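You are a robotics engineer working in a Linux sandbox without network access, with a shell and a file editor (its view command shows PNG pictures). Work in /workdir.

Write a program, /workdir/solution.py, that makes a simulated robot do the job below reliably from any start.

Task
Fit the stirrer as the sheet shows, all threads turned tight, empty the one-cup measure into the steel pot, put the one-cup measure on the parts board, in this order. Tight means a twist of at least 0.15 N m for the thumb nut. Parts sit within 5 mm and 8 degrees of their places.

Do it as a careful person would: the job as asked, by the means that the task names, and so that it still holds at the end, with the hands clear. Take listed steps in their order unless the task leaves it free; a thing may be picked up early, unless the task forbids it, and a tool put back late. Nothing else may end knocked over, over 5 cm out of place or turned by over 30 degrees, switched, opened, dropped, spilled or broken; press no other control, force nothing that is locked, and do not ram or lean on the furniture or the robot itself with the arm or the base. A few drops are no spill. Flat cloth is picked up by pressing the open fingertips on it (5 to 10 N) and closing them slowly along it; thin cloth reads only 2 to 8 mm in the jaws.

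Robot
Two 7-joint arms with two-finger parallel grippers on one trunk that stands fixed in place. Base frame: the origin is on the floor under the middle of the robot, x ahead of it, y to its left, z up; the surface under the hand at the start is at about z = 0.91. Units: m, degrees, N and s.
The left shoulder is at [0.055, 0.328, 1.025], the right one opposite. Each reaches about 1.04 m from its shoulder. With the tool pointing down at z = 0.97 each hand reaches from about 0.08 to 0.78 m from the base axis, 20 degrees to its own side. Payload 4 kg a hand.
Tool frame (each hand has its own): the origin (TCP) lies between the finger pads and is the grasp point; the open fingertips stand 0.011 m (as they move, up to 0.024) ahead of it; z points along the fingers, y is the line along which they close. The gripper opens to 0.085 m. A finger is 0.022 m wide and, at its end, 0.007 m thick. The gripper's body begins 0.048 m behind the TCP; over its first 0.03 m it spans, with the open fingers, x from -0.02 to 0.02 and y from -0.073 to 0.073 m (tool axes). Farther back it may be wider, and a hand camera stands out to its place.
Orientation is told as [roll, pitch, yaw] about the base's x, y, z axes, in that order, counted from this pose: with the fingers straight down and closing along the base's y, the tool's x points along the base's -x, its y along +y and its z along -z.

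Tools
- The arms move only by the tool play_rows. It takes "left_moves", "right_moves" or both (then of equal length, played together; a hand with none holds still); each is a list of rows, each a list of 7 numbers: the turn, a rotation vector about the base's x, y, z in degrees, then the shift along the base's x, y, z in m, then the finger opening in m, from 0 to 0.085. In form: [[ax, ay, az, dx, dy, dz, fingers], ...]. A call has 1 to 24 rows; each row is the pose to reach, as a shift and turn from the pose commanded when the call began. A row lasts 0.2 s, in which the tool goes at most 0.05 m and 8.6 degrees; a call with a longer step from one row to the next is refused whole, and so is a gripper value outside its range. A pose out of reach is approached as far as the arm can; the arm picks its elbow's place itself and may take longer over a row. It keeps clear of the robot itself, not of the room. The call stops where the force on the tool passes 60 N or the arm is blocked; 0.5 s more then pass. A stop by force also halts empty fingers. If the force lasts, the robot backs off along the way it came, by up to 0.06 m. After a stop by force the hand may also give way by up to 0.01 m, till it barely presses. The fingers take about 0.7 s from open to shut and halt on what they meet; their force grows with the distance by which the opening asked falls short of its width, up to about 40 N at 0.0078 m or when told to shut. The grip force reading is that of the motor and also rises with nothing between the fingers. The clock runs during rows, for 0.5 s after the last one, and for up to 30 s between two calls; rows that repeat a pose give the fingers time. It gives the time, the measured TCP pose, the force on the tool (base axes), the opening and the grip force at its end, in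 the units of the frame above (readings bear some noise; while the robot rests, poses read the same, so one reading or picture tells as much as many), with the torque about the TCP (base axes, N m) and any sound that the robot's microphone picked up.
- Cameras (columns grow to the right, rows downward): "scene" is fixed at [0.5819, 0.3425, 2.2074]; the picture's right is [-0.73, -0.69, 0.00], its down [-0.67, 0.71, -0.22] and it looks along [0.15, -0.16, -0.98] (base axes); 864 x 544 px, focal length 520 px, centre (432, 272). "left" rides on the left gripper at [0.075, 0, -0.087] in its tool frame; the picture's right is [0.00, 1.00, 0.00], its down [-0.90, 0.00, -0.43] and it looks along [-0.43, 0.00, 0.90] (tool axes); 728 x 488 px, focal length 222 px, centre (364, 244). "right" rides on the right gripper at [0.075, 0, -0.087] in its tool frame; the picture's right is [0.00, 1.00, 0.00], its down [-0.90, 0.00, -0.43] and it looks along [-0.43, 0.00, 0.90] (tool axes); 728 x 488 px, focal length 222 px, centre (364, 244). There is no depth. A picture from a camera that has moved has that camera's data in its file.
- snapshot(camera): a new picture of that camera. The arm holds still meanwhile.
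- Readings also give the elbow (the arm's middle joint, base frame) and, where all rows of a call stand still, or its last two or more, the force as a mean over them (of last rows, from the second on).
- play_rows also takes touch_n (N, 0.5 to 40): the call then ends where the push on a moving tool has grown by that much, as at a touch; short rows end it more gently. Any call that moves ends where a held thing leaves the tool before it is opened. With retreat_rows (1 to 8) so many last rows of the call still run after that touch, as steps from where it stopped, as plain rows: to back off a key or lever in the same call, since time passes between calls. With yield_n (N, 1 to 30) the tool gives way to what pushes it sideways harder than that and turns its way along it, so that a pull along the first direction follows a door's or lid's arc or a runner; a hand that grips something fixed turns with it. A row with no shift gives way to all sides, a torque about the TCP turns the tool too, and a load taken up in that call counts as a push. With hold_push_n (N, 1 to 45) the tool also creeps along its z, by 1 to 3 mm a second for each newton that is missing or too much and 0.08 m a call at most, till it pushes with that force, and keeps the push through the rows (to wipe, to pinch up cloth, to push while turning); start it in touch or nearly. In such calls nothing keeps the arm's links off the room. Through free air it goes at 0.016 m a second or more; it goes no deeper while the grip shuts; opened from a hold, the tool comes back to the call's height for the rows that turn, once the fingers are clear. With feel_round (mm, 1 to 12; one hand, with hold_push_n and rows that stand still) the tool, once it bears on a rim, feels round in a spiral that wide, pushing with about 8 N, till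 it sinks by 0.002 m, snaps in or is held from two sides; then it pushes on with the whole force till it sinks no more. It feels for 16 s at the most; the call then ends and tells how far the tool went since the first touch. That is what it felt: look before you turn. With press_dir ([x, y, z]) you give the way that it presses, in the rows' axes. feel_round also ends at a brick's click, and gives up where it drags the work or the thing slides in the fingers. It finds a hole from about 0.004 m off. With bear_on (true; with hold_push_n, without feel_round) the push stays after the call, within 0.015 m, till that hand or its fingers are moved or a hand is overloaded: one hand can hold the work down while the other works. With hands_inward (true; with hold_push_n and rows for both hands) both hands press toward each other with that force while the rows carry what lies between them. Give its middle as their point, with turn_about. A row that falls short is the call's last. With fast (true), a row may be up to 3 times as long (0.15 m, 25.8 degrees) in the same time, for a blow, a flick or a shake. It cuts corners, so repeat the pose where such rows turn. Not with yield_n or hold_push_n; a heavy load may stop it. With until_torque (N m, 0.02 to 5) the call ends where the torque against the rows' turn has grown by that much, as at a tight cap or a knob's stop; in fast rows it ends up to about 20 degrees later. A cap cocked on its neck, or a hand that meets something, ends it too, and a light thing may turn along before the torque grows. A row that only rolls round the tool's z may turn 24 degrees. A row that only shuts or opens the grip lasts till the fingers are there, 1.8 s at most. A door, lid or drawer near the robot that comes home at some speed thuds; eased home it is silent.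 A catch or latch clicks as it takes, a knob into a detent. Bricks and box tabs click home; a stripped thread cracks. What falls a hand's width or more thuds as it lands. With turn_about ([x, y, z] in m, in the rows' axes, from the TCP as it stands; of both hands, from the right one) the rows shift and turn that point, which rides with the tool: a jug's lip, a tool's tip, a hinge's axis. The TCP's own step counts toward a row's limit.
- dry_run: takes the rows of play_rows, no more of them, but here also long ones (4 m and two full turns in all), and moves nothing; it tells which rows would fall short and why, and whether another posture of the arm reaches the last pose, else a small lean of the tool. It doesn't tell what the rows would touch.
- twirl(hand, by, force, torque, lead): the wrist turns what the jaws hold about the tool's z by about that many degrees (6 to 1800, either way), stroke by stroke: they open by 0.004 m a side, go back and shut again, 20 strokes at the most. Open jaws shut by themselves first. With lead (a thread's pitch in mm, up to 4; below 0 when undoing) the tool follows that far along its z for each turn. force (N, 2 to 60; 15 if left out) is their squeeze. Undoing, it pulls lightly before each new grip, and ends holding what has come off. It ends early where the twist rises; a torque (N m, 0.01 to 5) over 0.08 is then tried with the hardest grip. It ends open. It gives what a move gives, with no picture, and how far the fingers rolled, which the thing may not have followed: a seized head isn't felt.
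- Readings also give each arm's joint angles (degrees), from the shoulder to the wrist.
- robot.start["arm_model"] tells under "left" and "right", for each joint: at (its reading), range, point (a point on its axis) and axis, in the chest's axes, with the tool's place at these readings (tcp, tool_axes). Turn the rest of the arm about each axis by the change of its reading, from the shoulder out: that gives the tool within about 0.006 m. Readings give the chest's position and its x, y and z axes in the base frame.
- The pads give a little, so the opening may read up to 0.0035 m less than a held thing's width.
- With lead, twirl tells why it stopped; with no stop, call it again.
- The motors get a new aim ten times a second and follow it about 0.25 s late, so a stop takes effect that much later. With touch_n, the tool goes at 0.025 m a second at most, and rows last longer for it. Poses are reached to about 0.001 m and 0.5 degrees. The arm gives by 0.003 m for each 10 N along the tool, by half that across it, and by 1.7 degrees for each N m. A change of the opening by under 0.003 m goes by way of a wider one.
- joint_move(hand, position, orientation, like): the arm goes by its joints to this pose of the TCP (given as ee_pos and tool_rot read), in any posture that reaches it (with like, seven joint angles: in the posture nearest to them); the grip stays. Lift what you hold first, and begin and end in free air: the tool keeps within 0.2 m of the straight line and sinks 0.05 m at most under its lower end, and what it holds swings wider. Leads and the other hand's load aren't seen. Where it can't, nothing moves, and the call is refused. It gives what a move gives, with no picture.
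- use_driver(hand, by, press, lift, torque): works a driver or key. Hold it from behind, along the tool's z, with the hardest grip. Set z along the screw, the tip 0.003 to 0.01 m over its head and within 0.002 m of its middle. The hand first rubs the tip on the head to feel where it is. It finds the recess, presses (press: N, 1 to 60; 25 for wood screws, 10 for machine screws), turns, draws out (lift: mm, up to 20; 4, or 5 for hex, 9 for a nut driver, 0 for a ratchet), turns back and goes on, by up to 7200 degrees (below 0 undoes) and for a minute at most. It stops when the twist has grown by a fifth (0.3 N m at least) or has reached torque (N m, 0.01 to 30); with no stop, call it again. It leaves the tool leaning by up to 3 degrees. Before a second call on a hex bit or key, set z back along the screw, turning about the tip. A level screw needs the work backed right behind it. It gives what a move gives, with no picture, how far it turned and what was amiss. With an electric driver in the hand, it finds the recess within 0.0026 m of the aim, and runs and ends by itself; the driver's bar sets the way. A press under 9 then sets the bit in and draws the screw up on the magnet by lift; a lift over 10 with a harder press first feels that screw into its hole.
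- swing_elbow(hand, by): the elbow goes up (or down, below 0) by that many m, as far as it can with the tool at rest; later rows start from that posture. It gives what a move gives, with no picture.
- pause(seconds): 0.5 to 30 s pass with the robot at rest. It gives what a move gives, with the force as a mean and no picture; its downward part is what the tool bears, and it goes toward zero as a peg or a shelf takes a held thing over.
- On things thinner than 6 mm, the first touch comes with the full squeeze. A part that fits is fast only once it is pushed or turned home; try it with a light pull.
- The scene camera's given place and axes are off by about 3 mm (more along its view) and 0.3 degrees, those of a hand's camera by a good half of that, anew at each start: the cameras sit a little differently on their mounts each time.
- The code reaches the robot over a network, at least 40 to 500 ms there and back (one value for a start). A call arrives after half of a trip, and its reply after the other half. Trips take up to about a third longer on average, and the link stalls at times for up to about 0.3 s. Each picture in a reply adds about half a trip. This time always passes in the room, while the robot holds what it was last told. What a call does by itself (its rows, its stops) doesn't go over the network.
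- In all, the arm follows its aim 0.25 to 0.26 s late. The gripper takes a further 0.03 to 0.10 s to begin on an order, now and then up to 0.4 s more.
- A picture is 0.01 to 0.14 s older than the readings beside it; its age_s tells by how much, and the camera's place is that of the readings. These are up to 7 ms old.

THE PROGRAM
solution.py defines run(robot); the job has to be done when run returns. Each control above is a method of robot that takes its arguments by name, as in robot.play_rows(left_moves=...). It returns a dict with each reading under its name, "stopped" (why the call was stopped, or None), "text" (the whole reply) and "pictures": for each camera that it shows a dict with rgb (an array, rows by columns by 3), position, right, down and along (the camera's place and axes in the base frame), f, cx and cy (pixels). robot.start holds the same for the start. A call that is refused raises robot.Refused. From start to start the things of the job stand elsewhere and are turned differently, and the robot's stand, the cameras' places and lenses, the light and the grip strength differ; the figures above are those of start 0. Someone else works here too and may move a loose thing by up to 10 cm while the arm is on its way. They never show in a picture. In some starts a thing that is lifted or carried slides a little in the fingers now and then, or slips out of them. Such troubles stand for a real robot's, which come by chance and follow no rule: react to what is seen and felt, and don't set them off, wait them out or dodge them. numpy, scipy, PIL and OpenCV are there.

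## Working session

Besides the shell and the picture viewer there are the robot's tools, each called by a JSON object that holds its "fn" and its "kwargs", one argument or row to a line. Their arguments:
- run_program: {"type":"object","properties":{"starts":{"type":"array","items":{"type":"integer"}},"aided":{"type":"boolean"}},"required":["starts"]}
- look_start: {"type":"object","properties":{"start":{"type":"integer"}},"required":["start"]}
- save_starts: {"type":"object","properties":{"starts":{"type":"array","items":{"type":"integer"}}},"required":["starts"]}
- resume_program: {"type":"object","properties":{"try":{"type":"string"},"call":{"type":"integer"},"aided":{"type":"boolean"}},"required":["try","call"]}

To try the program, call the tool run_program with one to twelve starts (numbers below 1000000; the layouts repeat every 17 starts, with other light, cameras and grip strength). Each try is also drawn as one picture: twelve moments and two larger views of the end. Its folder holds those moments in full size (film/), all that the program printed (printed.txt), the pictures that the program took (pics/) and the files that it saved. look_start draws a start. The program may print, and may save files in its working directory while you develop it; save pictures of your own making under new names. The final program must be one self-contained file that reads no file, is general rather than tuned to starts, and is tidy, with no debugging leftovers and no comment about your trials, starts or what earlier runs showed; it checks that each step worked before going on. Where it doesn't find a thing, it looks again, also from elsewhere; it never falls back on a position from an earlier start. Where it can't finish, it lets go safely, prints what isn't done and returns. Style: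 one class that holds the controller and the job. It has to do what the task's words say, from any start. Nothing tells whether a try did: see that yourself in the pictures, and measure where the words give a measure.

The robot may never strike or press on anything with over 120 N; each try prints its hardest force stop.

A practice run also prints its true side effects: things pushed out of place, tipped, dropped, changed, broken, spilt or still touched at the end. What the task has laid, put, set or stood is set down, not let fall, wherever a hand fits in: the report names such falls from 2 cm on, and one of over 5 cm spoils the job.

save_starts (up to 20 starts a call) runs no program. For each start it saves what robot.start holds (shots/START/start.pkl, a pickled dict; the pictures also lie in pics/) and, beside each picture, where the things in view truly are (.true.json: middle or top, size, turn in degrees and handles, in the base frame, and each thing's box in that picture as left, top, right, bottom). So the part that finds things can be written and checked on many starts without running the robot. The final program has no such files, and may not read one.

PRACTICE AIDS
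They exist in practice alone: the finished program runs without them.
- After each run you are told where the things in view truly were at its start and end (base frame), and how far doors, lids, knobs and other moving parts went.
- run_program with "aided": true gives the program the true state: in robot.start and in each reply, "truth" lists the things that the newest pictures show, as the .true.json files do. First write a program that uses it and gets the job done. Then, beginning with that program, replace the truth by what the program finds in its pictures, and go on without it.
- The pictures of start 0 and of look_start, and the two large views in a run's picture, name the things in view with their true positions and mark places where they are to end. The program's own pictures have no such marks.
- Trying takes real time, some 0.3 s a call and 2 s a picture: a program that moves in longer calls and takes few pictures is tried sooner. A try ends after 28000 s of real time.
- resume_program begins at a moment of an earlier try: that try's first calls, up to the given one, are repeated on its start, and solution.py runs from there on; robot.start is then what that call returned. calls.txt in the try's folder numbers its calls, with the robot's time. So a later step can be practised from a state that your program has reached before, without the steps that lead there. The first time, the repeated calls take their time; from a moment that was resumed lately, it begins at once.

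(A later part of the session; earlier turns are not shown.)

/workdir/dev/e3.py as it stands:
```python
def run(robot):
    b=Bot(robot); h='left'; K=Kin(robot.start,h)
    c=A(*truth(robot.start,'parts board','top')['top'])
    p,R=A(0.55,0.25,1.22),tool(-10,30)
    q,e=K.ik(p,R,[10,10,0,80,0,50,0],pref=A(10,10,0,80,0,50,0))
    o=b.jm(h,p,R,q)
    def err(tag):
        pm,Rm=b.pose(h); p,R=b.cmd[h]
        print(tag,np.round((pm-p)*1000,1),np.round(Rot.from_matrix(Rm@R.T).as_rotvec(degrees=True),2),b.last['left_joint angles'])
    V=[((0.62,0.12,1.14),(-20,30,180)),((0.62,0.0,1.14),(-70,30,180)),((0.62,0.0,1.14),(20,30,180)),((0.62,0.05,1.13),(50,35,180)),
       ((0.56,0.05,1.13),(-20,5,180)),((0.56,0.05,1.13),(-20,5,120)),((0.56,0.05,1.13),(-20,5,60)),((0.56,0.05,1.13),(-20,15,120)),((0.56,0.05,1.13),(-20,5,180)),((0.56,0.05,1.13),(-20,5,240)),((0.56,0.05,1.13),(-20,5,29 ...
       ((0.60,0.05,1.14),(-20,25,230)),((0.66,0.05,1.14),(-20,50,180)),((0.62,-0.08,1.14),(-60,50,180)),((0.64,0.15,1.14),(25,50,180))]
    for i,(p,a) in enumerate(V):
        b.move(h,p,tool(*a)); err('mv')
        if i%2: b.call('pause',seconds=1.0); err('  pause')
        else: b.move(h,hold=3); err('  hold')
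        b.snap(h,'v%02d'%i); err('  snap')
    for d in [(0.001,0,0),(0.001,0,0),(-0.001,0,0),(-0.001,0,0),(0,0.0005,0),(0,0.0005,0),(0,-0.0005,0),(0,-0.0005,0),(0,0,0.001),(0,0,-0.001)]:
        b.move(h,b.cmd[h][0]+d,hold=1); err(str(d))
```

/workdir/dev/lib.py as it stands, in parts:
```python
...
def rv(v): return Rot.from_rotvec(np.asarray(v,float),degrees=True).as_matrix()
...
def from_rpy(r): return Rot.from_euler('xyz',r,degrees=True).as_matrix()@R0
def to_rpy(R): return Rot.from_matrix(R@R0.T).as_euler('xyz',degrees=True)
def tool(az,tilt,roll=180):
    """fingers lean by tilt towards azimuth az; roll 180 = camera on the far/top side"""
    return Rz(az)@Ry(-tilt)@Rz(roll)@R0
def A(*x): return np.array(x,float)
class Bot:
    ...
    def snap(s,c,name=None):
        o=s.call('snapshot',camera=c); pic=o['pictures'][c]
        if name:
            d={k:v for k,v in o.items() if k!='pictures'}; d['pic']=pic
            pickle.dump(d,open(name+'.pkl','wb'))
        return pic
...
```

{"fn": "run_program", "kwargs": {
  "starts": [0,2,3],
  "aided": true
}}

```text
start 0: the program ran to its end; ended at 102 s after 56 calls; force stops 0; side effects: none; picture: runs/004_start0/film.png
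truly, at the start (base frame, m): stirring paddle middle [0.516, -0.01, 0.992], turned -48.0 degrees; stirrer bridge middle [0.576, -0.21, 0.934], turned -93.0 degrees; crank arm middle [0.458, -0.146, 0.94], turned -85.0 degrees; milk thermometer middle [0.474, -0.3, 0.98], turned -93.0 degrees; thumb nut middle [0.471, -0.228, 0.926], turned -93.0 degrees; one-cup measure middle [0.479, 0.244, 0.936], turned 26.0 degrees; steel pot middle [0.811, 0.066, 1.0], turned -64.0 degrees; parts board top [0.51, -0.135, 0.918], turned -93.0 degrees; parts board middle [0.51, -0.135, 0.939], turned -93.0 degrees; kitchen scale tare button middle [0.674, 0.38, 0.929], slid to -0.0 (shut 0.0, open 0.002); cooker oven dial middle [0.39, 0.63, 0.833], turned to 0.0 degrees (shut 0.0, open 260.0); glass measuring jug middle [0.757, -0.323, 0.968], turned -78.0 degrees; top left drawer unit drawer middle [0.622, 0.222, 0.779], slid to 0.0 (shut 0.0, open 0.475); kitchen scale middle [0.76, 0.435, 0.919], turned -90.0 degrees
truly, at the end (base frame, m): stirring paddle middle [0.516, -0.01, 0.992], turned -48.0 degrees; stirrer bridge middle [0.576, -0.21, 0.934], turned -93.0 degrees; crank arm middle [0.458, -0.146, 0.94], turned -85.0 degrees; milk thermometer middle [0.474, -0.3, 0.98], turned -93.0 degrees; thumb nut middle [0.471, -0.228, 0.926], turned -93.0 degrees; one-cup measure middle [0.479, 0.244, 0.936], turned 26.0 degrees; steel pot middle [0.811, 0.066, 1.0], turned -64.0 degrees; parts board top [0.51, -0.135, 0.918], turned -93.0 degrees; black pot trivet middle [0.77, 0.15, 0.919], turned -90.0 degrees; short wooden spoon middle [0.76, 0.312, 0.918], turned 0.0 degrees; kitchen scale tare button middle [0.674, 0.38, 0.929], slid to -0.0 (shut 0.0, open 0.002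); parts board middle [0.51, -0.135, 0.939], turned -93.0 degrees; top left drawer unit drawer middle [0.622, 0.222, 0.779], slid to 0.0 (shut 0.0, open 0.475); short whisk middle [0.87, -0.072, 0.937], turned 2.0 degrees; kitchen scale middle [0.76, 0.435, 0.919], turned -90.0 degrees; open sugar bag middle [0.955, 0.02, 0.979], turned -82.0 degrees
truly, parts that move: kitchen scale tare button slides from 0 (shut) to 2 (open) mm: -0 at the start, -0 to -0 on the way, -0 at the end; cooker oven dial turns from 0 (shut) to 260 (open) degrees: 0 at the start, 0 to 0 on the way, 0 at the end; top left drawer unit drawer slides from 0 (shut) to 475 (open) mm: 0 at the start, 0 to 0 on the way, 0 at the end
v [-0.4 -0.3  0.3] [-0.33 -0.02 -0.01] [33.1, 34.4, 9.3, 43.5, -5.1, 97.2, -66.5]
  pause [-0.4 -0.5 -0.1] [-0.33 -0.02 -0.11] [33.1, 34.4, 9.3, 43.5, -5.1, 97.2, -66.5]
  snap [-0.4 -0.5 -0.1] [-0.33 -0.02 -0.11] [33.1, 34.4, 9.3, 43.5, -5.1, 97.2, -66.5]
mv [-0.2 -0.5  0.5] [-0.09 -0.3   0.08] [37.0, 34.6, 18.6, 43.8, -10.4, 97.5, -113.9]
  hold [ 0.  -0.2  0.5] [-0.09 -0.3  -0.12] [36.9, 34.6, 18.6, 43.8, -10.4, 97.5, -113.7]
  snap [ 0.  -0.2  0.5] [-0.09 -0.3  -0.12] [36.9, 34.6, 18.6, 43.8, -10.4, 97.5, -113.7]
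mv [ 1.1 -0.6  0.9] [-0.04 -0.19 -0.19] [34.1, 23.0, 8.1, 65.5, -0.1, 66.7, -57.1]
  pause [ 0.9 -0.5  0.6] [-0.1  -0.11  0.01] [34.1, 22.9, 8.2, 65.6, -0.1, 66.7, -57.3]
  snap [ 0.9 -0.5  0.6] [-0.1  -0.11  0.01] [34.1, 22.9, 8.2, 65.6, -0.1, 66.7, -57.3]
mv [ 0.7 -0.2  1.7] [0.04 0.3  0.02] [27.8, 17.3, 0.3, 88.3, 13.2, 25.5, -16.9]
  hold [0.7 0.1 1.4] [-0.08  0.35  0.07] [27.8, 17.3, 0.3, 88.4, 13.1, 25.4, -17.1]
  snap [0.7 0.1 1.4] [-0.08  0.35  0.07] [27.8, 17.3, 0.3, 88.4, 13.1, 25.4, -17.1]
mv [2.2 1.  0.1] [-0.22  0.17 -0.31] [-0.1, 31.5, -42.5, 75.4, -4.8, 35.2, 33.7]
  pause [2.6 1.2 0. ] [-0.22  0.17 -0.21] [-0.1, 31.5, -42.5, 75.4, -4.8, 35.2, 33.7]
  snap [2.6 1.2 0. ] [-0.22  0.17 -0.21] [-0.1, 31.5, -42.5, 75.4, -4.8, 35.2, 33.7]
mv [ 0.4 -1.4 -0.8] [-0.06 -0.03 -0.48] [66.7, 25.2, 45.2, 83.8, 28.2, 48.9, -67.4]
  hold [ 0.3 -1.2  0.3] [-0.28 -0.02 -0.21] [66.7, 25.2, 45.2, 83.6, 28.0, 49.1, -67.5]
  snap [ 0.3 -1.2  0.3] [-0.28 -0.02 -0.21] [66.7, 25.2, 45.2, 83.6, 28.0, 49.1, -67.5]
(0.001, 0, 0) [-0.7 -1.2  0.3] [-0.28 -0.02 -0.21] [66.7, 25.2, 45.2, 83.6, 28.0, 49.1, -67.5]
(0.001, 0, 0) [-0.3 -1.3  1.2] [-0.28 -0.02 -0.21] [66.4, 25.3, 45.1, 83.2, 27.8, 49.2, -67.2]
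(-0.001, 0, 0) [ 0.2 -0.6  0.1] [-0.28 -0.02 -0.21] [66.5, 25.2, 45.2, 83.6, 28.0, 49.0, -67.4]
(-0.001, 0, 0) [ 0.3 -1.3 -0.1] [-0.28 -0.02 -0.21] [66.7, 25.2, 45.2, 83.6, 28.1, 49.1, -67.5]
(0, 0.0005, 0) [ 0.3 -0.2  0. ] [-0.28 -0.02 -0.21] [66.6, 25.1, 45.2, 83.8, 28.1, 48.9, -67.4]
(0, 0.0005, 0) [ 0.3 -0.8  0. ] [-0.28 -0.02 -0.21] [66.6, 25.1, 45.2, 83.8, 28.1, 48.9, -67.4]
(0, -0.0005, 0) [ 0.3 -0.3  0. ] [-0.28 -0.02 -0.21] [66.6, 25.1, 45.2, 83.8, 28.1, 48.9, -67.4]
(0, -0.0005, 0) [ 1.1 -0.4  0.1] [-0.28 -0.02 -0.21] [66.5, 25.2, 45.2, 83.6, 28.0, 49.0, -67.4]
(0, 0, 0.001) [ 0.4 -1.1  0.3] [-0.28 -0.02 -0.21] [66.6, 25.1, 45.2, 83.5, 28.0, 49.2, -67.4]
(0, 0, -0.001) [-0.5 -0.5 -0.4] [-0.28 -0.02 -0.21] [66.8, 25.1, 45.3, 83.9, 28.2, 49.0, -67.6]

start 2: the program ran to its end; ended at 87 s after 56 calls; force stops 0; side effects: none; picture: runs/004_start2/film.png
truly, at the start (base frame, m): stirring paddle middle [0.563, -0.041, 0.992], turned -46.0 degrees; stirrer bridge middle [0.628, -0.239, 0.934], turned -91.0 degrees; crank arm middle [0.508, -0.178, 0.94], turned -83.0 degrees; milk thermometer middle [0.528, -0.332, 0.98], turned -91.0 degrees; thumb nut middle [0.523, -0.26, 0.926], turned -91.0 degrees; one-cup measure middle [0.565, 0.212, 0.936], turned 77.0 degrees; steel pot middle [0.861, 0.066, 1.0], turned -64.0 degrees; parts board top [0.56, -0.166, 0.918], turned -91.0 degrees; parts board middle [0.56, -0.166, 0.939], turned -91.0 degrees; kitchen scale tare button middle [0.724, 0.38, 0.929], slid to -0.0 (shut 0.0, open 0.002); cooker oven dial middle [0.44, 0.63, 0.833], turned to 0.0 degrees (shut 0.0, open 260.0)
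truly, at the end (base frame, m): stirring paddle middle [0.563, -0.041, 0.992], turned -46.0 degrees; stirrer bridge middle [0.628, -0.239, 0.934], turned -91.0 degrees; crank arm middle [0.508, -0.178, 0.94], turned -83.0 degrees; milk thermometer middle [0.528, -0.332, 0.98], turned -91.0 degrees; thumb nut middle [0.523, -0.26, 0.926], turned -91.0 degrees; one-cup measure middle [0.565, 0.212, 0.936], turned 77.0 degrees; steel pot middle [0.861, 0.066, 1.0], turned -64.0 degrees; parts board top [0.56, -0.166, 0.918], turned -91.0 degrees; parts board middle [0.56, -0.166, 0.939], turned -91.0 degrees; kitchen scale tare button middle [0.724, 0.38, 0.929], slid to -0.0 (shut 0.0, open 0.002); short wooden spoon middle [0.81, 0.312, 0.918], turned 0.0 degrees; top left drawer unit drawer middle [0.672, 0.222, 0.779], slid to 0.0 (shut 0.0, open 0.475); kitchen scale middle [0.81, 0.435, 0.919], turned -90.0 degrees; short whisk middle [0.92, -0.072, 0.937], turned 2.0 degrees; open sugar bag middle [1.005, 0.02, 0.979], turned -82.0 degrees; milk bottle cap middle [0.899, -0.198, 1.158], turned -90.0 degrees
truly, parts that move: kitchen scale tare button slides from 0 (shut) to 2 (open) mm: -0 at the start, -0 to -0 on the way, -0 at the end; cooker oven dial turns from 0 (shut) to 260 (open) degrees: 0 at the start, 0 to 0 on the way, 0 at the end; top left drawer unit drawer slides from 0 (shut) to 475 (open) mm: 0 at the start, 0 to 0 on the way, 0 at the end
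-0.4 -0.1 -0.4] [0.11 0.22 0.32] [33.3, 34.7, 9.5, 43.0, -4.9, 97.9, -66.9]
  pause [-0.2  0.1 -0.1] [0.1  0.08 0.11] [33.3, 34.7, 9.5, 43.0, -4.9, 97.8, -66.8]
  snap [-0.2  0.1 -0.1] [0.1  0.08 0.11] [33.3, 34.7, 9.5, 43.0, -4.9, 97.8, -66.8]
mv [-0.3 -0.4  0.3] [-0.09 -0.    0.27] [37.0, 34.7, 18.7, 43.6, -10.5, 97.8, -114.1]
  hold [-0.2  0.1  0.5] [-0.09 -0.    0.17] [36.9, 34.7, 18.7, 43.6, -10.5, 97.8, -113.9]
  snap [-0.2  0.1  0.5] [-0.09 -0.    0.17] [36.9, 34.7, 18.7, 43.6, -10.5, 97.8, -113.9]
mv [-0.1 -0.1  0.8] [ 0.23 -0.25 -0.13] [34.4, 22.9, 8.3, 65.6, 0.2, 66.8, -57.4]
  pause [-0.2 -0.1  0.4] [ 0.17 -0.17  0.07] [34.5, 22.9, 8.4, 65.7, 0.2, 66.8, -57.6]
  snap [-0.2 -0.1  0.4] [ 0.17 -0.17  0.07] [34.5, 22.9, 8.4, 65.7, 0.2, 66.8, -57.6]
mv [-0.5  0.5  0.7] [-0.13 -0.17  0.42] [28.5, 17.0, 1.0, 89.3, 14.3, 24.4, -18.4]
  hold [-0.5  0.2  0.2] [-0.25 -0.12  0.47] [28.6, 17.1, 1.0, 89.3, 14.2, 24.4, -18.5]
  snap [-0.5  0.2  0.2] [-0.25 -0.12  0.47] [28.6, 17.1, 1.0, 89.3, 14.2, 24.4, -18.5]
mv [ 0.9 -0.5 -0.6] [-0.15  0.06  0.05] [1.1, 30.7, -40.4, 75.9, -6.9, 34.8, 34.9]
  pause [ 0.8 -0.5 -0.5] [-0.18  0.12  0.07] [1.1, 30.7, -40.4, 75.9, -7.0, 34.8, 34.8]
  snap [ 0.8 -0.5 -0.5] [-0.18  0.12  0.07] [1.1, 30.7, -40.4, 75.9, -7.0, 34.8, 34.8]
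mv [-0.1 -0.2 -0.4] [-0.33 -0.05 -0.08] [68.0, 25.7, 47.6, 83.8, 26.5, 48.6, -66.5]
  hold [-0.2 -0.7 -0.6] [-0.12 -0.05 -0.05] [68.1, 25.8, 47.6, 83.8, 26.5, 48.7, -66.5]
  snap [-0.2 -0.7 -0.6] [-0.12 -0.05 -0.05] [68.1, 25.8, 47.6, 83.8, 26.5, 48.7, -66.5]
(0.001, 0, 0) [-0.5 -0.7 -0.3] [-0.12 -0.05 -0.05] [67.9, 25.9, 47.5, 83.6, 26.4, 48.7, -66.4]
(0.001, 0, 0) [-0.1 -0.4 -0.2] [-0.12 -0.05 -0.05] [67.6, 26.0, 47.4, 83.4, 26.3, 48.7, -66.2]
(-0.001, 0, 0) [ 0.1  0.2 -0.2] [-0.12 -0.05 -0.05] [67.8, 25.8, 47.5, 83.6, 26.4, 48.6, -66.3]
(-0.001, 0, 0) [-0.3  0.  -0.3] [-0.12 -0.05 -0.05] [68.0, 25.7, 47.6, 83.8, 26.6, 48.7, -66.5]
(0, 0.0005, 0) [-0.2 -0.5 -0.2] [-0.12 -0.05 -0.05] [68.0, 25.7, 47.6, 83.8, 26.6, 48.7, -66.4]
(0, 0.0005, 0) [-0.2 -1.  -0.2] [-0.12 -0.05 -0.05] [68.0, 25.7, 47.6, 83.8, 26.6, 48.7, -66.4]
(0, -0.0005, 0) [-0.2 -0.5 -0.2] [-0.12 -0.05 -0.05] [68.0, 25.7, 47.6, 83.8, 26.6, 48.7, -66.4]
(0, -0.0005, 0) [-0.2  0.  -0.2] [-0.12 -0.05 -0.05] [68.0, 25.7, 47.6, 83.8, 26.6, 48.7, -66.4]
(0, 0, 0.001) [-0.4  0.  -0.1] [-0.12 -0.05 -0.05] [68.0, 25.6, 47.5, 83.6, 26.5, 48.8, -66.3]
(0, 0, -0.001) [-0.4  0.   0.8] [-0.12 -0.05 -0.05] [68.0, 25.7, 47.5, 83.6, 26.5, 48.8, -66.4]

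start 3: the program ran to its end; ended at 76 s after 56 calls; force stops 0; side effects: none; picture: runs/004_start3/film.png
truly, at the start (base frame, m): stirring paddle middle [0.512, -0.023, 0.992], turned -43.0 degrees; stirrer bridge middle [0.588, -0.218, 0.934], turned -88.0 degrees; crank arm middle [0.465, -0.163, 0.94], turned -80.0 degrees; milk thermometer middle [0.492, -0.315, 0.98], turned -88.0 degrees; thumb nut middle [0.484, -0.244, 0.926], turned -88.0 degrees; one-cup measure middle [0.497, 0.212, 0.936], turned 174.0 degrees; steel pot middle [0.811, 0.066, 1.0], turned -64.0 degrees; parts board top [0.516, -0.148, 0.918], turned -88.0 degrees; parts board middle [0.516, -0.148, 0.939], turned -88.0 degrees; kitchen scale tare button middle [0.674, 0.38, 0.929], slid to -0.0 (shut 0.0, open 0.002); cooker oven dial middle [0.39, 0.63, 0.833], turned to 0.0 degrees (shut 0.0, open 260.0); glass measuring jug middle [0.757, -0.323, 0.968], turned -78.0 degrees; top left drawer unit drawer middle [0.622, 0.222, 0.779], slid to 0.0 (shut 0.0, open 0.475); kitchen scale middle [0.76, 0.435, 0.919], turned -90.0 degrees
truly, at the end (base frame, m): stirring paddle middle [0.512, -0.023, 0.992], turned -43.0 degrees; stirrer bridge middle [0.588, -0.218, 0.934], turned -88.0 degrees; crank arm middle [0.465, -0.163, 0.94], turned -80.0 degrees; milk thermometer middle [0.492, -0.315, 0.98], turned -88.0 degrees; thumb nut middle [0.484, -0.244, 0.926], turned -88.0 degrees; one-cup measure middle [0.497, 0.212, 0.936], turned 174.0 degrees; steel pot middle [0.811, 0.066, 1.0], turned -64.0 degrees; parts board top [0.516, -0.148, 0.918], turned -88.0 degrees; black pot trivet middle [0.77, 0.15, 0.919], turned -90.0 degrees; short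 wooden spoon middle [0.76, 0.312, 0.918], turned 0.0 degrees; parts board middle [0.516, -0.148, 0.939], turned -88.0 degrees; kitchen scale tare button middle [0.674, 0.38, 0.929], slid to -0.0 (shut 0.0, open 0.002); top left drawer unit drawer middle [0.622, 0.222, 0.779], slid to 0.0 (shut 0.0, open 0.475); short whisk middle [0.87, -0.072, 0.937], turned 2.0 degrees; kitchen scale middle [0.76, 0.435, 0.919], turned -90.0 degrees; open sugar bag middle [0.955, 0.02, 0.979], turned -82.0 degrees
truly, parts that move: kitchen scale tare button slides from 0 (shut) to 2 (open) mm: -0 at the start, -0 to -0 on the way, -0 at the end; cooker oven dial turns from 0 (shut) to 260 (open) degrees: 0 at the start, 0 to 0 on the way, 0 at the end; top left drawer unit drawer slides from 0 (shut) to 475 (open) mm: 0 at the start, 0 to 0 on the way, 0 at the end
 -11.3]
mv [0.  0.4 0.6] [ 0.14 -0.27  0.5 ] [31.9, 34.4, 5.7, 43.2, -2.3, 97.4, -68.3]
  pause [0.  0.2 0.4] [ 0.14 -0.27  0.3 ] [31.9, 34.5, 5.6, 43.2, -2.3, 97.4, -68.1]
  snap [0.  0.2 0.4] [ 0.14 -0.27  0.3 ] [31.9, 34.5, 5.6, 43.2, -2.3, 97.4, -68.1]
mv [ 0.2 -0.3 -0.1] [-0.09 -0.3   0.28] [35.6, 34.4, 15.0, 43.9, -8.0, 97.2, -115.3]
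  hold [ 0.3  0.  -0.2] [ 0.01 -0.3   0.08] [35.6, 34.4, 14.9, 43.9, -8.0, 97.2, -115.1]
  snap [ 0.3  0.  -0.2] [ 0.01 -0.3   0.08] [35.6, 34.4, 14.9, 43.9, -8.0, 97.2, -115.1]
mv [0.2 0.5 0.2] [ 0.15 -0.31  0.14] [32.2, 22.8, 4.6, 65.8, 2.2, 66.5, -58.9]
  pause [0.1 0.4 0.1] [ 0.15 -0.31  0.34] [32.2, 22.8, 4.7, 65.9, 2.2, 66.5, -59.1]
  snap [0.1 0.4 0.1] [ 0.15 -0.31  0.34] [32.2, 22.8, 4.7, 65.9, 2.2, 66.5, -59.1]
mv [-0.5  0.4  0.6] [-0.22 -0.03 -0.13] [25.2, 17.2, -3.0, 89.0, 15.8, 24.7, -19.0]
  hold [-0.8  0.   0.8] [-0.3   0.11 -0.08] [25.2, 17.2, -3.0, 89.0, 15.7, 24.8, -19.1]
  snap [-0.8  0.   0.8] [-0.3   0.11 -0.08] [25.2, 17.2, -3.0, 89.0, 15.7, 24.8, -19.1]
mv [ 0.5 -0.1  1.7] [ 0.06 -0.11 -0.25] [-1.4, 32.1, -45.9, 75.4, -0.1, 35.1, 30.2]
  pause [0.6 0.  1.8] [-0.02 -0.16 -0.15] [-1.5, 32.1, -45.9, 75.5, -0.2, 35.0, 30.3]
  snap [0.6 0.  1.8] [-0.02 -0.16 -0.15] [-1.5, 32.1, -45.9, 75.5, -0.2, 35.0, 30.3]
mv [-1.  -0.4  0.8] [-0.33 -0.05 -0.18] [63.8, 23.9, 40.1, 83.8, 31.7, 50.1, -70.1]
  hold [-0.9  0.   0.7] [-0.17 -0.08 -0.23] [63.9, 24.0, 40.2, 83.7, 31.8, 50.2, -70.1]
  snap [-0.9  0.   0.7] [-0.17 -0.08 -0.23] [63.9, 24.0, 40.2, 83.7, 31.8, 50.2, -70.1]
(0.001, 0, 0) [-1.  -0.2  0.9] [-0.17 -0.08 -0.23] [63.7, 24.1, 40.1, 83.6, 31.6, 50.2, -69.9]
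(0.001, 0, 0) [-1.1 -0.1  0.9] [-0.17 -0.08 -0.23] [63.5, 24.2, 40.1, 83.4, 31.5, 50.2, -69.8]
(-0.001, 0, 0) [-0.1  0.   0.9] [-0.17 -0.08 -0.23] [63.5, 24.2, 40.1, 83.4, 31.5, 50.2, -69.8]
(-0.001, 0, 0) [-0.3 -0.1  1.1] [-0.17 -0.08 -0.23] [63.7, 24.1, 40.1, 83.6, 31.7, 50.2, -70.0]
(0, 0.0005, 0) [-0.3 -0.4  0.9] [-0.12 -0.05 -0.15] [63.7, 24.1, 40.1, 83.6, 31.7, 50.2, -69.9]
(0, 0.0005, 0) [-0.2  0.   1.1] [-0.17 -0.08 -0.23] [63.7, 24.0, 40.1, 83.7, 31.7, 50.1, -69.9]
(0, -0.0005, 0) [-0.1  0.5  1.1] [-0.17 -0.08 -0.23] [63.7, 24.0, 40.1, 83.7, 31.7, 50.1, -69.9]
(0, -0.0005, 0) [ 0.  -0.4  1.1] [-0.17 -0.08 -0.23] [63.7, 24.1, 40.1, 83.5, 31.6, 50.2, -70.0]
(0, 0, 0.001) [ 0.2 -0.3  0.9] [-0.17 -0.08 -0.23] [63.6, 24.0, 40.1, 83.4, 31.6, 50.4, -69.8]
(0, 0, -0.001) [ 0.1 -0.4  0.7] [-0.17 -0.08 -0.23] [63.7, 24.1, 40.1, 83.6, 31.7, 50.2, -70.0]
```

```bash
cd /workdir/dev; cat > ba.py <<'EOF'
import sys,glob
from lib import *
from scipy.optimize import least_squares
from scipy.sparse import lil_matrix
np.set_printoptions(precision=3,suppress=True,linewidth=200)
def frame(p): return np.stack([p['right'],p['down'],p['along']],1)
def run(d,src='cam',freef=False):
    D=[pickle.load(open(f,'rb')) for f in sorted(glob.glob(d+'/v*.pkl'))]
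    st=np.array([cv2.cvtColor(x['pic']['rgb'],cv2.COLOR_RGB2GRAY) for x in D])
    mask=(np.percentile(st,85,axis=0)>70).astype(np.uint8); mask[:270]=1; mask=cv2.erode(mask,np.ones((11,11),np.uint8))
    sift=cv2.SIFT_create(contrastThreshold=0.02,enable_precise_upscale=True); F=[sift.detectAndCompute(g,mask) for g in st]
    CN=np.array([[0,1,0],[-0.9028,0,-0.43],[-0.43,0,0.9028]]).T
    if src=='cam':
        Cs=[Rot.from_matrix(frame(x['pic'])).as_matrix() for x in D]; Ps=[x['pic']['position'] for x in D]
    else:
        Cs=[from_rpy(x['left_tool_rot'])@CN for x in D]; Ps=[x['left_ee_pos']+from_rpy(x['left_tool_rot'])@A(.075,0,-.0874) for x in D]
    if src=='cam':
        off=np.array([from_rpy(x['left_tool_rot']).T@(x['pic']['position']-x['left_ee_pos']) for x in D])*1000
        print('cam-ee',off.mean(0),off.std(0))
    Cs=np.array(Cs);Ps=np.array(Ps); M=[]; bf=cv2.BFMatcher()
    for i in range(len(D)):
        for j in range(i):
            if np.linalg.norm(Ps[i]-Ps[j])<0.03: continue
            for m,n in bf.knnMatch(F[i][1],F[j][1],k=2):
                if m.distance<0.7*n.distance: M.append([i,j,*F[i][0][m.queryIdx].pt,*F[j][0][m.trainIdx].pt])
    M=np.array(M); I,J=M[:,0].astype(int),M[:,1].astype(int); n=len(D)
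    def res(x,sel,pri=True):
        dr=rv(x[3:6]); C=Cs@dr; P=Ps+Cs@x[:3]/1000; f=222.2+x[6]
        e=x[9:].reshape(n,6); P=P+e[:,:3]/1000; C=Rot.from_rotvec(e[:,3:],degrees=True).as_matrix()@C
        def ray(k,uv): 
            r=np.c_[(uv[:,0]+0.5-364)/f,(uv[:,1]+0.5-244)/f,np.ones(len(uv))]
            rr=(r[:,:2]**2).sum(1,keepdims=True); r[:,:2]*=1+x[7]*rr/100
            r=np.einsum('nij,nj->ni',C[k],r); return r/np.linalg.norm(r,axis=1)[:,None]
        a,b=ray(I[sel],M[sel,2:4]),ray(J[sel],M[sel,4:6]); t=P[I[sel]]-P[J[sel]]
        r=(np.cross(a,b)*t).sum(1)/np.sqrt((np.cross(a,t)**2).sum(1)+(np.cross(b,t)**2).sum(1))*f/0.25
        if not pri: return r
        r=np.sign(r)*np.sqrt(np.log1p(r*r))
        return np.r_[r,(e/A(.1,.1,.1,.03,.03,.03)).ravel(),x[6]*(0.1 if freef else 100),x[7]*(0.1 if freef else 100),x[8]]
    x=np.zeros(9+6*n); sel=abs(res(x,slice(None),False))<16
    for k in range(2):
        s=least_squares(res,x,args=(sel,)); x=s.x; r=res(x,slice(None),False); sel=abs(r)<4
    sd=np.sqrt(np.diag(np.linalg.inv(s.jac.T@s.jac)))
    print(d,src,len(M),sel.sum(),'med px',np.median(abs(r[sel]))*.25,'x',x[:8],'sd',sd[:8],'view',x[9:].reshape(n,6).std(0))
    return x
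if __name__=='__main__':
    for s in(0,2,3):
        x=run(f'../runs/004_start{s}'); np.save(f'cal{s}.npy',x); run(f'../runs/004_start{s}','ee'); run(f'../runs/004_start{s}','cam',True)
EOF
time python3 ba.py
```

```text
Traceback (most recent call last):
  File "/workdir/dev/ba.py", line 47, in <module>
    x=run(f'../runs/004_start{s}'); np.save(f'cal{s}.npy',x); run(f'../runs/004_start{s}','ee'); run(f'../runs/004_start{s}','cam',True)
  File "/workdir/dev/ba.py", line 18, in run
    off=np.array([from_rpy(x['left_tool_rot']).T@(x['pic']['position']-x['left_ee_pos']) for x in D])*1000
                           ~^^^^^^^^^^^^^^^^^
KeyError: 'left_tool_rot'

real	0m1.446s
user	0m1.711s
sys	0m0.235s
```

```bash
cd /workdir/dev; python3 -c "
import pickle
d=pickle.load(open('../runs/004_start0/v00.pkl','rb')); print({k:(v if k!='pic' else list(v)) for k,v in d.items() if k!='truth'})"; head -8 ../runs/004_start0/printed.txt
```

```text
{'stopped': None, 'text': 'taken', 'taken': '', 'pic': ['position', 'right', 'down', 'along', 'f', 'cx', 'cy', 'age_s', 'rgb']}
mv [-1.4  0.6  0.9] [-0.29  0.21  0.2 ] [17.2, 18.0, -4.8, 75.0, 2.3, 57.3, -2.3]
  hold [-0.5 -0.2  1. ] [-0.26  0.31  0.2 ] [17.2, 18.1, -4.8, 74.7, 2.4, 57.4, -2.4]
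  snap [-0.5 -0.2  1. ] [-0.26  0.31  0.2 ] [17.2, 18.1, -4.8, 74.7, 2.4, 57.4, -2.4]
mv [-0.4  0.4  1.7] [-0.18  0.21 -0.05] [10.1, 34.3, -21.9, 51.3, -8.7, 74.5, 44.7]
  pause [-0.5  0.6  1.6] [-0.06  0.16 -0.1 ] [10.1, 34.3, -21.8, 51.3, -8.7, 74.5, 44.7]
  snap [-0.5  0.6  1.6] [-0.06  0.16 -0.1 ] [10.1, 34.3, -21.8, 51.3, -8.7, 74.5, 44.7]
mv [0.  0.5 0.1] [-0.23  0.13 -0.1 ] [47.7, 36.9, 13.4, 44.6, 16.9, 82.9, -57.7]
  hold [0.1 0.7 0.4] [-0.23  0.13 -0.1 ] [47.7, 36.9, 13.4, 44.7, 17.0, 82.8, -57.6]
```

```bash
cd /workdir/dev; python3 - <<'EOF'
from lib import *
import re
src=open('e3.py').read(); V=eval(src[src.index('V=[')+2:src.index('    for i,(p,a)')].strip())
for s in (0,2,3):
    L=[l for l in open(f'../runs/004_start{s}/printed.txt') if 'snap' in l]
    for i,l in enumerate(L):
        a,b,c=re.findall(r'\[([^\]]*)\]',l); a=np.array(a.split(),float);b=np.array(b.split(),float)
        f=f'../runs/004_start{s}/v{i:02d}.pkl'; d=pickle.load(open(f,'rb'))
        d['left_ee_pos']=A(*V[i][0])+a/1000; d['left_tool_rot']=to_rpy(rv(b)@tool(*V[i][1])); d['q']=eval(c); pickle.dump(d,open(f,'wb'))
s=open('lib.py').read()
s=s.replace("d={k:v for k,v in o.items() if k!='pictures'}; d['pic']=pic","d={k:v for k,v in {**s.last,**o}.items() if k!='pictures'}; d['pic']=pic")
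open('lib.py','w').write(s)
EOF
time python3 ba.py
```

```text
cam-ee [ 75.007   0.229 -87.312] [0.232 0.206 0.185]
../runs/004_start0 cam 3300 1707 med px 0.11135718229310627 x [-0.209  0.861 -2.623  0.048 -0.02   0.015 -0.    -0.002] sd [0.091 0.156 0.194 0.02  0.014 0.029 0.01  0.01 ] view [0.033 0.025 0.042 0.014 0.012 0.01 ]
../runs/004_start0 ee 3300 1705 med px 0.1124978782008571 x [-0.052  0.826 -2.282  0.036 -0.015  0.015 -0.    -0.001] sd [0.091 0.157 0.2   0.02  0.014 0.029 0.01  0.01 ] view [0.036 0.026 0.049 0.022 0.015 0.02 ]
cam-ee [ 75.007   0.229 -87.312] [0.232 0.206 0.185]
../runs/004_start0 cam 3300 1706 med px 0.11273511987845405 x [-0.209  0.874 -2.53   0.045 -0.019  0.017 -0.147 -0.031] sd [0.091 0.157 0.331 0.02  0.014 0.029 0.222 0.035] view [0.032 0.025 0.043 0.014 0.012 0.01 ]
cam-ee [ 75.223   0.159 -87.264] [0.202 0.238 0.114]
../runs/004_start2 cam 3426 1786 med px 0.1512041634551915 x [-0.399  0.201  0.115 -0.146 -0.071 -0.082 -0.001  0.001] sd [0.087 0.136 0.181 0.018 0.014 0.028 0.01  0.01 ] view [0.033 0.031 0.043 0.012 0.014 0.012]
../runs/004_start2 ee 3426 1788 med px 0.14927946190229546 x [-0.342 -0.157  0.422 -0.164 -0.078 -0.09  -0.001  0.003] sd [0.086 0.125 0.152 0.018 0.014 0.028 0.01  0.009] view [0.04  0.041 0.03  0.015 0.018 0.022]
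cam-ee [ 75.223   0.159 -87.264] [0.202 0.238 0.114]
../runs/004_start2 cam 3426 1786 med px 0.15158529508029137 x [-0.498  0.059  0.964 -0.159 -0.06  -0.082 -0.634  0.032] sd [0.086 0.122 0.179 0.018 0.014 0.028 0.147 0.03 ] view [0.029 0.036 0.042 0.011 0.015 0.012]
cam-ee [ 75.906   0.059 -87.021] [0.177 0.315 0.242]
../runs/004_start3 cam 2103 1096 med px 0.1242615257003469 x [ 1.713  2.649  1.468 -0.094  0.173  0.174 -0.    -0.   ] sd [0.094 0.155 0.216 0.021 0.015 0.03  0.01  0.01 ] view [0.027 0.021 0.031 0.007 0.011 0.012]
../runs/004_start3 ee 2049 1060 med px 0.1275592390836085 x [ 1.541  1.779  1.472 -0.143  0.198  0.184 -0.001 -0.001] sd [0.089 0.168 0.192 0.022 0.015 0.03  0.01  0.01 ] view [0.04  0.023 0.031 0.012 0.017 0.018]
cam-ee [ 75.906   0.059 -87.021] [0.177 0.315 0.242]
../runs/004_start3 cam 2103 1100 med px 0.12690065607687756 x [ 1.728  2.696  2.386 -0.087  0.171  0.175 -0.666  0.039] sd [0.094 0.153 0.474 0.022 0.015 0.03  0.309 0.046] view [0.027 0.022 0.03  0.007 0.01  0.011]
real	0m32.809s
user	0m57.756s
sys	0m1.627s
```

```bash
cd /workdir/dev; python3 - <<'EOF'
from lib import *
import glob
D=[pickle.load(open(f,'rb'))['pic']['rgb'] for f in sorted(glob.glob('../runs/004_start0/v*.pkl'))]
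m=np.percentile(np.array(D),75,axis=0)
m=(255*(m/255)**0.6).astype(np.uint8)
cv2.imwrite('/tmp/g.png',m[:,:,::-1])
im=cv2.resize(m[260:488,20:380],None,fx=4,fy=4,interpolation=cv2.INTER_CUBIC)
for u in range(20,380,20): im[::6,(u-20)*4]=(0,255,255); cv2.putText(im,str(u),((u-20)*4+2,10),0,0.4,(255,0,0),1)
for v in range(260,488,20): im[(v-260)*4,::6]=(0,255,255); cv2.putText(im,str(v),(2,(v-260)*4-2),0,0.4,(255,0,0),1)
cv2.imwrite('/tmp/a.png',im[:,:,::-1])
EOF
```

```text
(no output)
```

View /tmp/a.png

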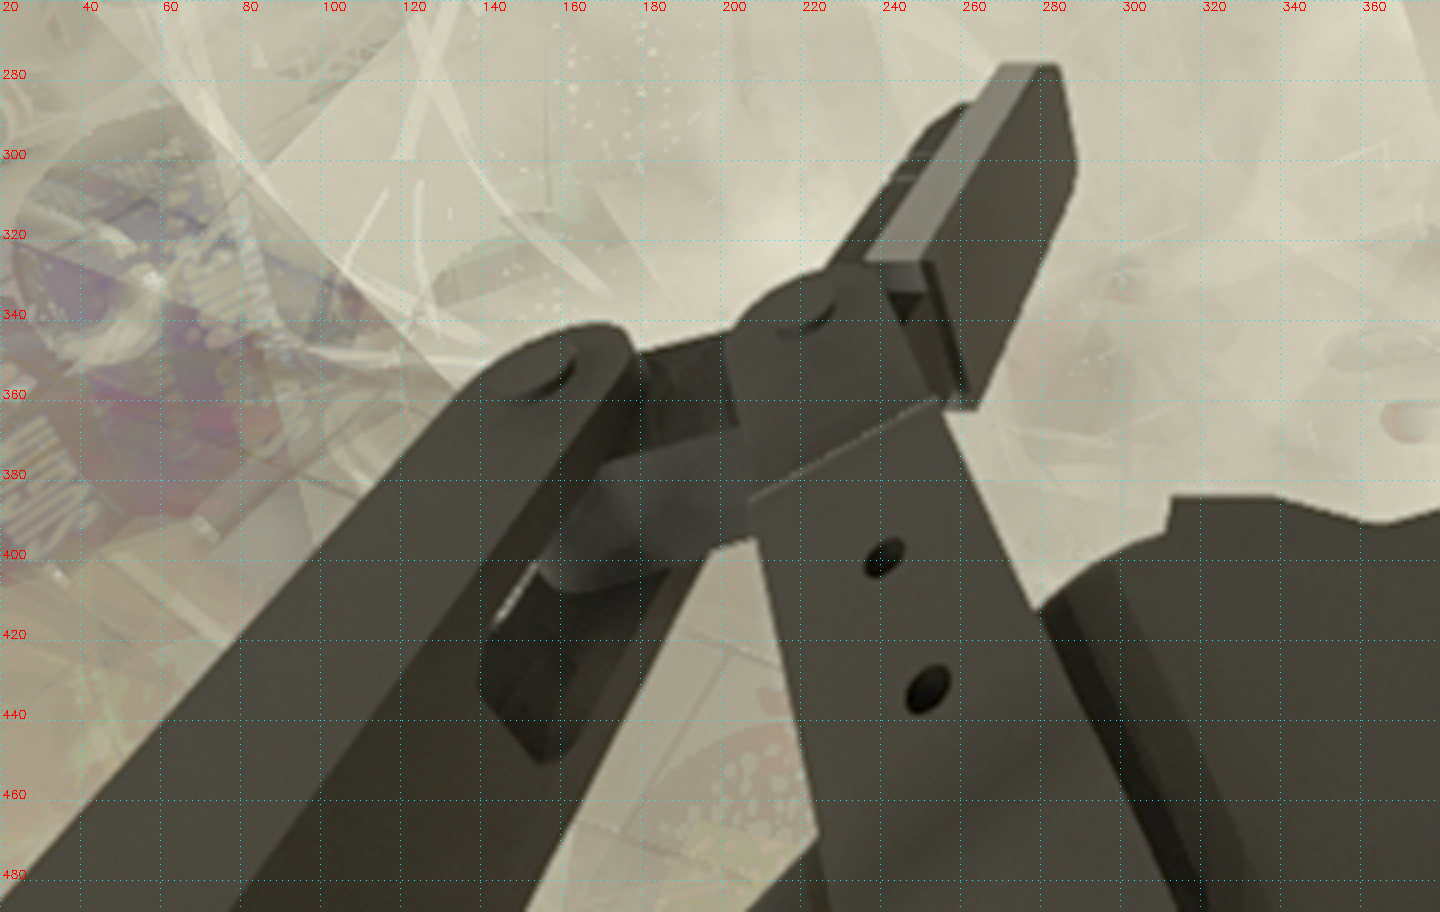

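```bash
cd /workdir/dev; cat > gcal.py <<'EOF'
from lib import *
import glob
from scipy.optimize import least_squares
from scipy.ndimage import map_coordinates, gaussian_filter
np.set_printoptions(precision=3,suppress=True,linewidth=200)
al=A(-0.075,0,0.1574); al/=np.linalg.norm(al); CN=np.stack([A(0,1,0),np.cross(al,A(0,1,0)),al],1); PN=A(.075,0,-.0874)
print(CN)
def cam(x): return PN+CN@x[:3]/1000, CN@rv(x[3:6])
def proj(P,x):
    p,C=cam(x); d=(P-p)@C; return d[:,:2]/d[:,2:]*222.2+[364,244]
def onx(u,v,X,x):
    p,C=cam(x); r=C@A((u-364)/222.2,(v-244)/222.2,1); return p+r*(X-p[0])/r[0]
S=[((272,276,.011),(283,276,.011)),((285.2,279,.009),(288.7,300,-.009)),((288,307,-.011),(265,360,-.011)),((257,366,.0195),(277,409,.0195)),
   ((315,384,.0175),(337,384,.0175)),((341,384.5,.0175),(358,389.5,.0175)),((132,360,.0135),(40,462,.0135)),((209.5,398,.0195),(223.5,465,.0195)),((182,347.5,.006),(200,342.5,.006))]
X={s:np.load(f'cal{s}.npy')[:6] for s in(0,2,3)}
P0=np.array([[onx(*e,X[0]) for e in s] for s in S]); print(P0.reshape(-1,6)*1000)
def pts(P):
    t=np.linspace(0,1,10)[:,None]; Q=np.concatenate([a+t*(b-a) for a,b in P]); T=np.concatenate([np.tile(b-a,(10,1)) for a,b in P])
    return np.r_[Q,Q*[1,-1,1]],np.r_[T,-T*[1,-1,1]]
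def measure(g,P,x,r=4):
    Q,T=pts(P); uv=proj(Q,x); t=proj(Q+T*1e-3,x)-uv; t/=np.linalg.norm(t,axis=1)[:,None]; n=np.c_[t[:,1],-t[:,0]]
    s=np.arange(-r-.5,r+.51,.25); U=uv[:,None]+s[None,:,None]*n[:,None]-.5
    pr=map_coordinates(g,[U[...,1],U[...,0]],order=3,prefilter=False); d=abs(pr[:,4:]-pr[:,:-4]); k=d[:,1:-1].argmax(1)+1; i=np.arange(len(k))
    a,b,c=d[i,k-1],d[i,k],d[i,k+1]; off=s[k+2]+.25*np.clip(.5*(a-c)/(a-2*b+c-1e-9),-1,1)
    return uv+off[:,None]*n,n,b
G={s:[cv2.cvtColor(pickle.load(open(f,'rb'))['pic']['rgb'],cv2.COLOR_RGB2GRAY).astype(float) for f in sorted(glob.glob(f'../runs/004_start{s}/v*.pkl'))] for s in X}
Gm={s:np.percentile(G[s],60,axis=0) for s in X}
P=P0.copy(); XX={s:X[s].copy() for s in X}
for it in range(3):
    M={s:measure(Gm[s],P,XX[s]) for s in X}
    def un(v):
        return P0+v[:P0.size].reshape(P0.shape)/1000,{s:X[s]+v[P0.size+6*i:P0.size+6*i+6] for i,s in enumerate(X)}
    def res(v):
        Pn,Xn=un(v); Q,_=pts(Pn)
        return np.concatenate([((proj(Q,Xn[s])-M[s][0])*M[s][1]).sum(1)/.3 for s in X]+[(v[:P0.size].reshape(-1,3)/A(.5,2,2)).ravel(),(v[P0.size:].reshape(-1,6)/A(.1,.15,.2,.02,.02,.03)).ravel()])
    v=least_squares(res,np.zeros(P0.size+18),loss='soft_l1').x; P,XX=un(v)
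print('rms px',np.std(res(v)[:540])*.3); print((res(v)[:540].reshape(3,2,9,10).mean(-1)*.3).reshape(6,9)); print(P.reshape(-1,6)*1000)
for s in X: print(s,X[s],XX[s]-X[s])
np.save('grip.npy',P)
Q,_=pts(P)
for s in X:
    out=[]
    for g in G[s]:
        x=np.zeros(6)
        for r in(10,4,2):
            m,n,b=measure(g,P,x,r); w=np.clip(b/25,0,1)
            x=least_squares(lambda x:np.r_[w*((proj(Q,x)-m)*n).sum(1)/.3,x/A(2,2,2,.15,.15,.15)],x,loss='cauchy').x
        out.append(x-X[s])
    print(s,np.mean(out,0),np.std(out,0))
EOF
python3 gcal.py
```

```text
[[ 0.    -0.903 -0.43 ]
 [ 1.     0.     0.   ]
 [ 0.    -0.43   0.903]]
[[ 11.    -47.891   6.648  11.    -42.194   6.646]
 [  9.    -41.426   6.851  -9.    -43.779  11.929]
 [-11.    -43.358   8.307 -11.    -42.97  -25.054]
 [ 19.5   -29.312 -49.852  19.5   -20.119 -60.473]
 [ 17.5   -13.017 -53.484  17.5    -7.279 -53.484]
 [ 17.5    -6.224 -53.615  17.5    -1.768 -54.89 ]
 [ 13.5   -71.96  -43.516  13.5   -68.828 -67.486]
 [ 19.5   -37.045 -58.091  19.5   -26.84  -70.113]
 [  6.    -67.096 -32.767   6.    -61.958 -30.555]]
rms px 0.16931579318429105
[[-0.021 -0.069 -0.071 -0.008  0.161  0.133  0.025 -0.041 -0.103]
 [-0.224 -0.057 -0.046 -0.004 -0.129  0.092 -0.021 -0.031 -0.074]
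 [ 0.086  0.202  0.262  0.089 -0.037 -0.133  0.016 -0.033  0.213]
 [ 0.212  0.167  0.272  0.101 -0.124 -0.105  0.002  0.011  0.214]
 [-0.03  -0.003 -0.083 -0.165 -0.007 -0.112  0.038  0.046 -0.085]
 [-0.002 -0.223 -0.3   -0.06   0.135  0.149 -0.005  0.085 -0.142]]
[[ 11.046 -47.883   6.809  11.08  -42.201   6.701]
 [  8.986 -40.663   6.205  -9.024 -42.662  10.535]
 [-11.04  -42.754   8.314 -11.014 -42.629 -25.037]
 [ 19.375 -29.125 -49.721  19.365 -19.967 -60.377]
 [ 17.401 -13.036 -53.118  17.374  -7.288 -53.106]
 [ 16.911  -6.217 -53.03   16.961  -1.752 -54.268]
 [ 13.43  -71.657 -43.459  13.469 -68.554 -67.464]
 [ 19.941 -36.783 -58.013  19.602 -26.612 -69.995]
 [  6.205 -67.102 -32.761   6.197 -61.865 -30.83 ]]
0 [-0.209  0.861 -2.623  0.048 -0.02   0.015] [ 0.017 -0.051  0.353 -0.045  0.011  0.029]
2 [-0.399  0.201  0.115 -0.146 -0.071 -0.082] [ 0.099  0.458 -0.178  0.081  0.007 -0.026]
3 [ 1.713  2.649  1.468 -0.094  0.173  0.174] [-0.213 -0.277 -0.087 -0.001  0.031 -0.016]
0 [ 0.015 -0.109  0.377 -0.091  0.014  0.033] [0.032 0.056 0.036 0.045 0.018 0.012]
2 [ 0.087  0.493 -0.209  0.108  0.016 -0.023] [0.047 0.067 0.053 0.049 0.051 0.044]
3 [-0.256 -0.27  -0.097  0.007  0.061 -0.018] [0.027 0.027 0.012 0.022 0.02  0.007]
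```

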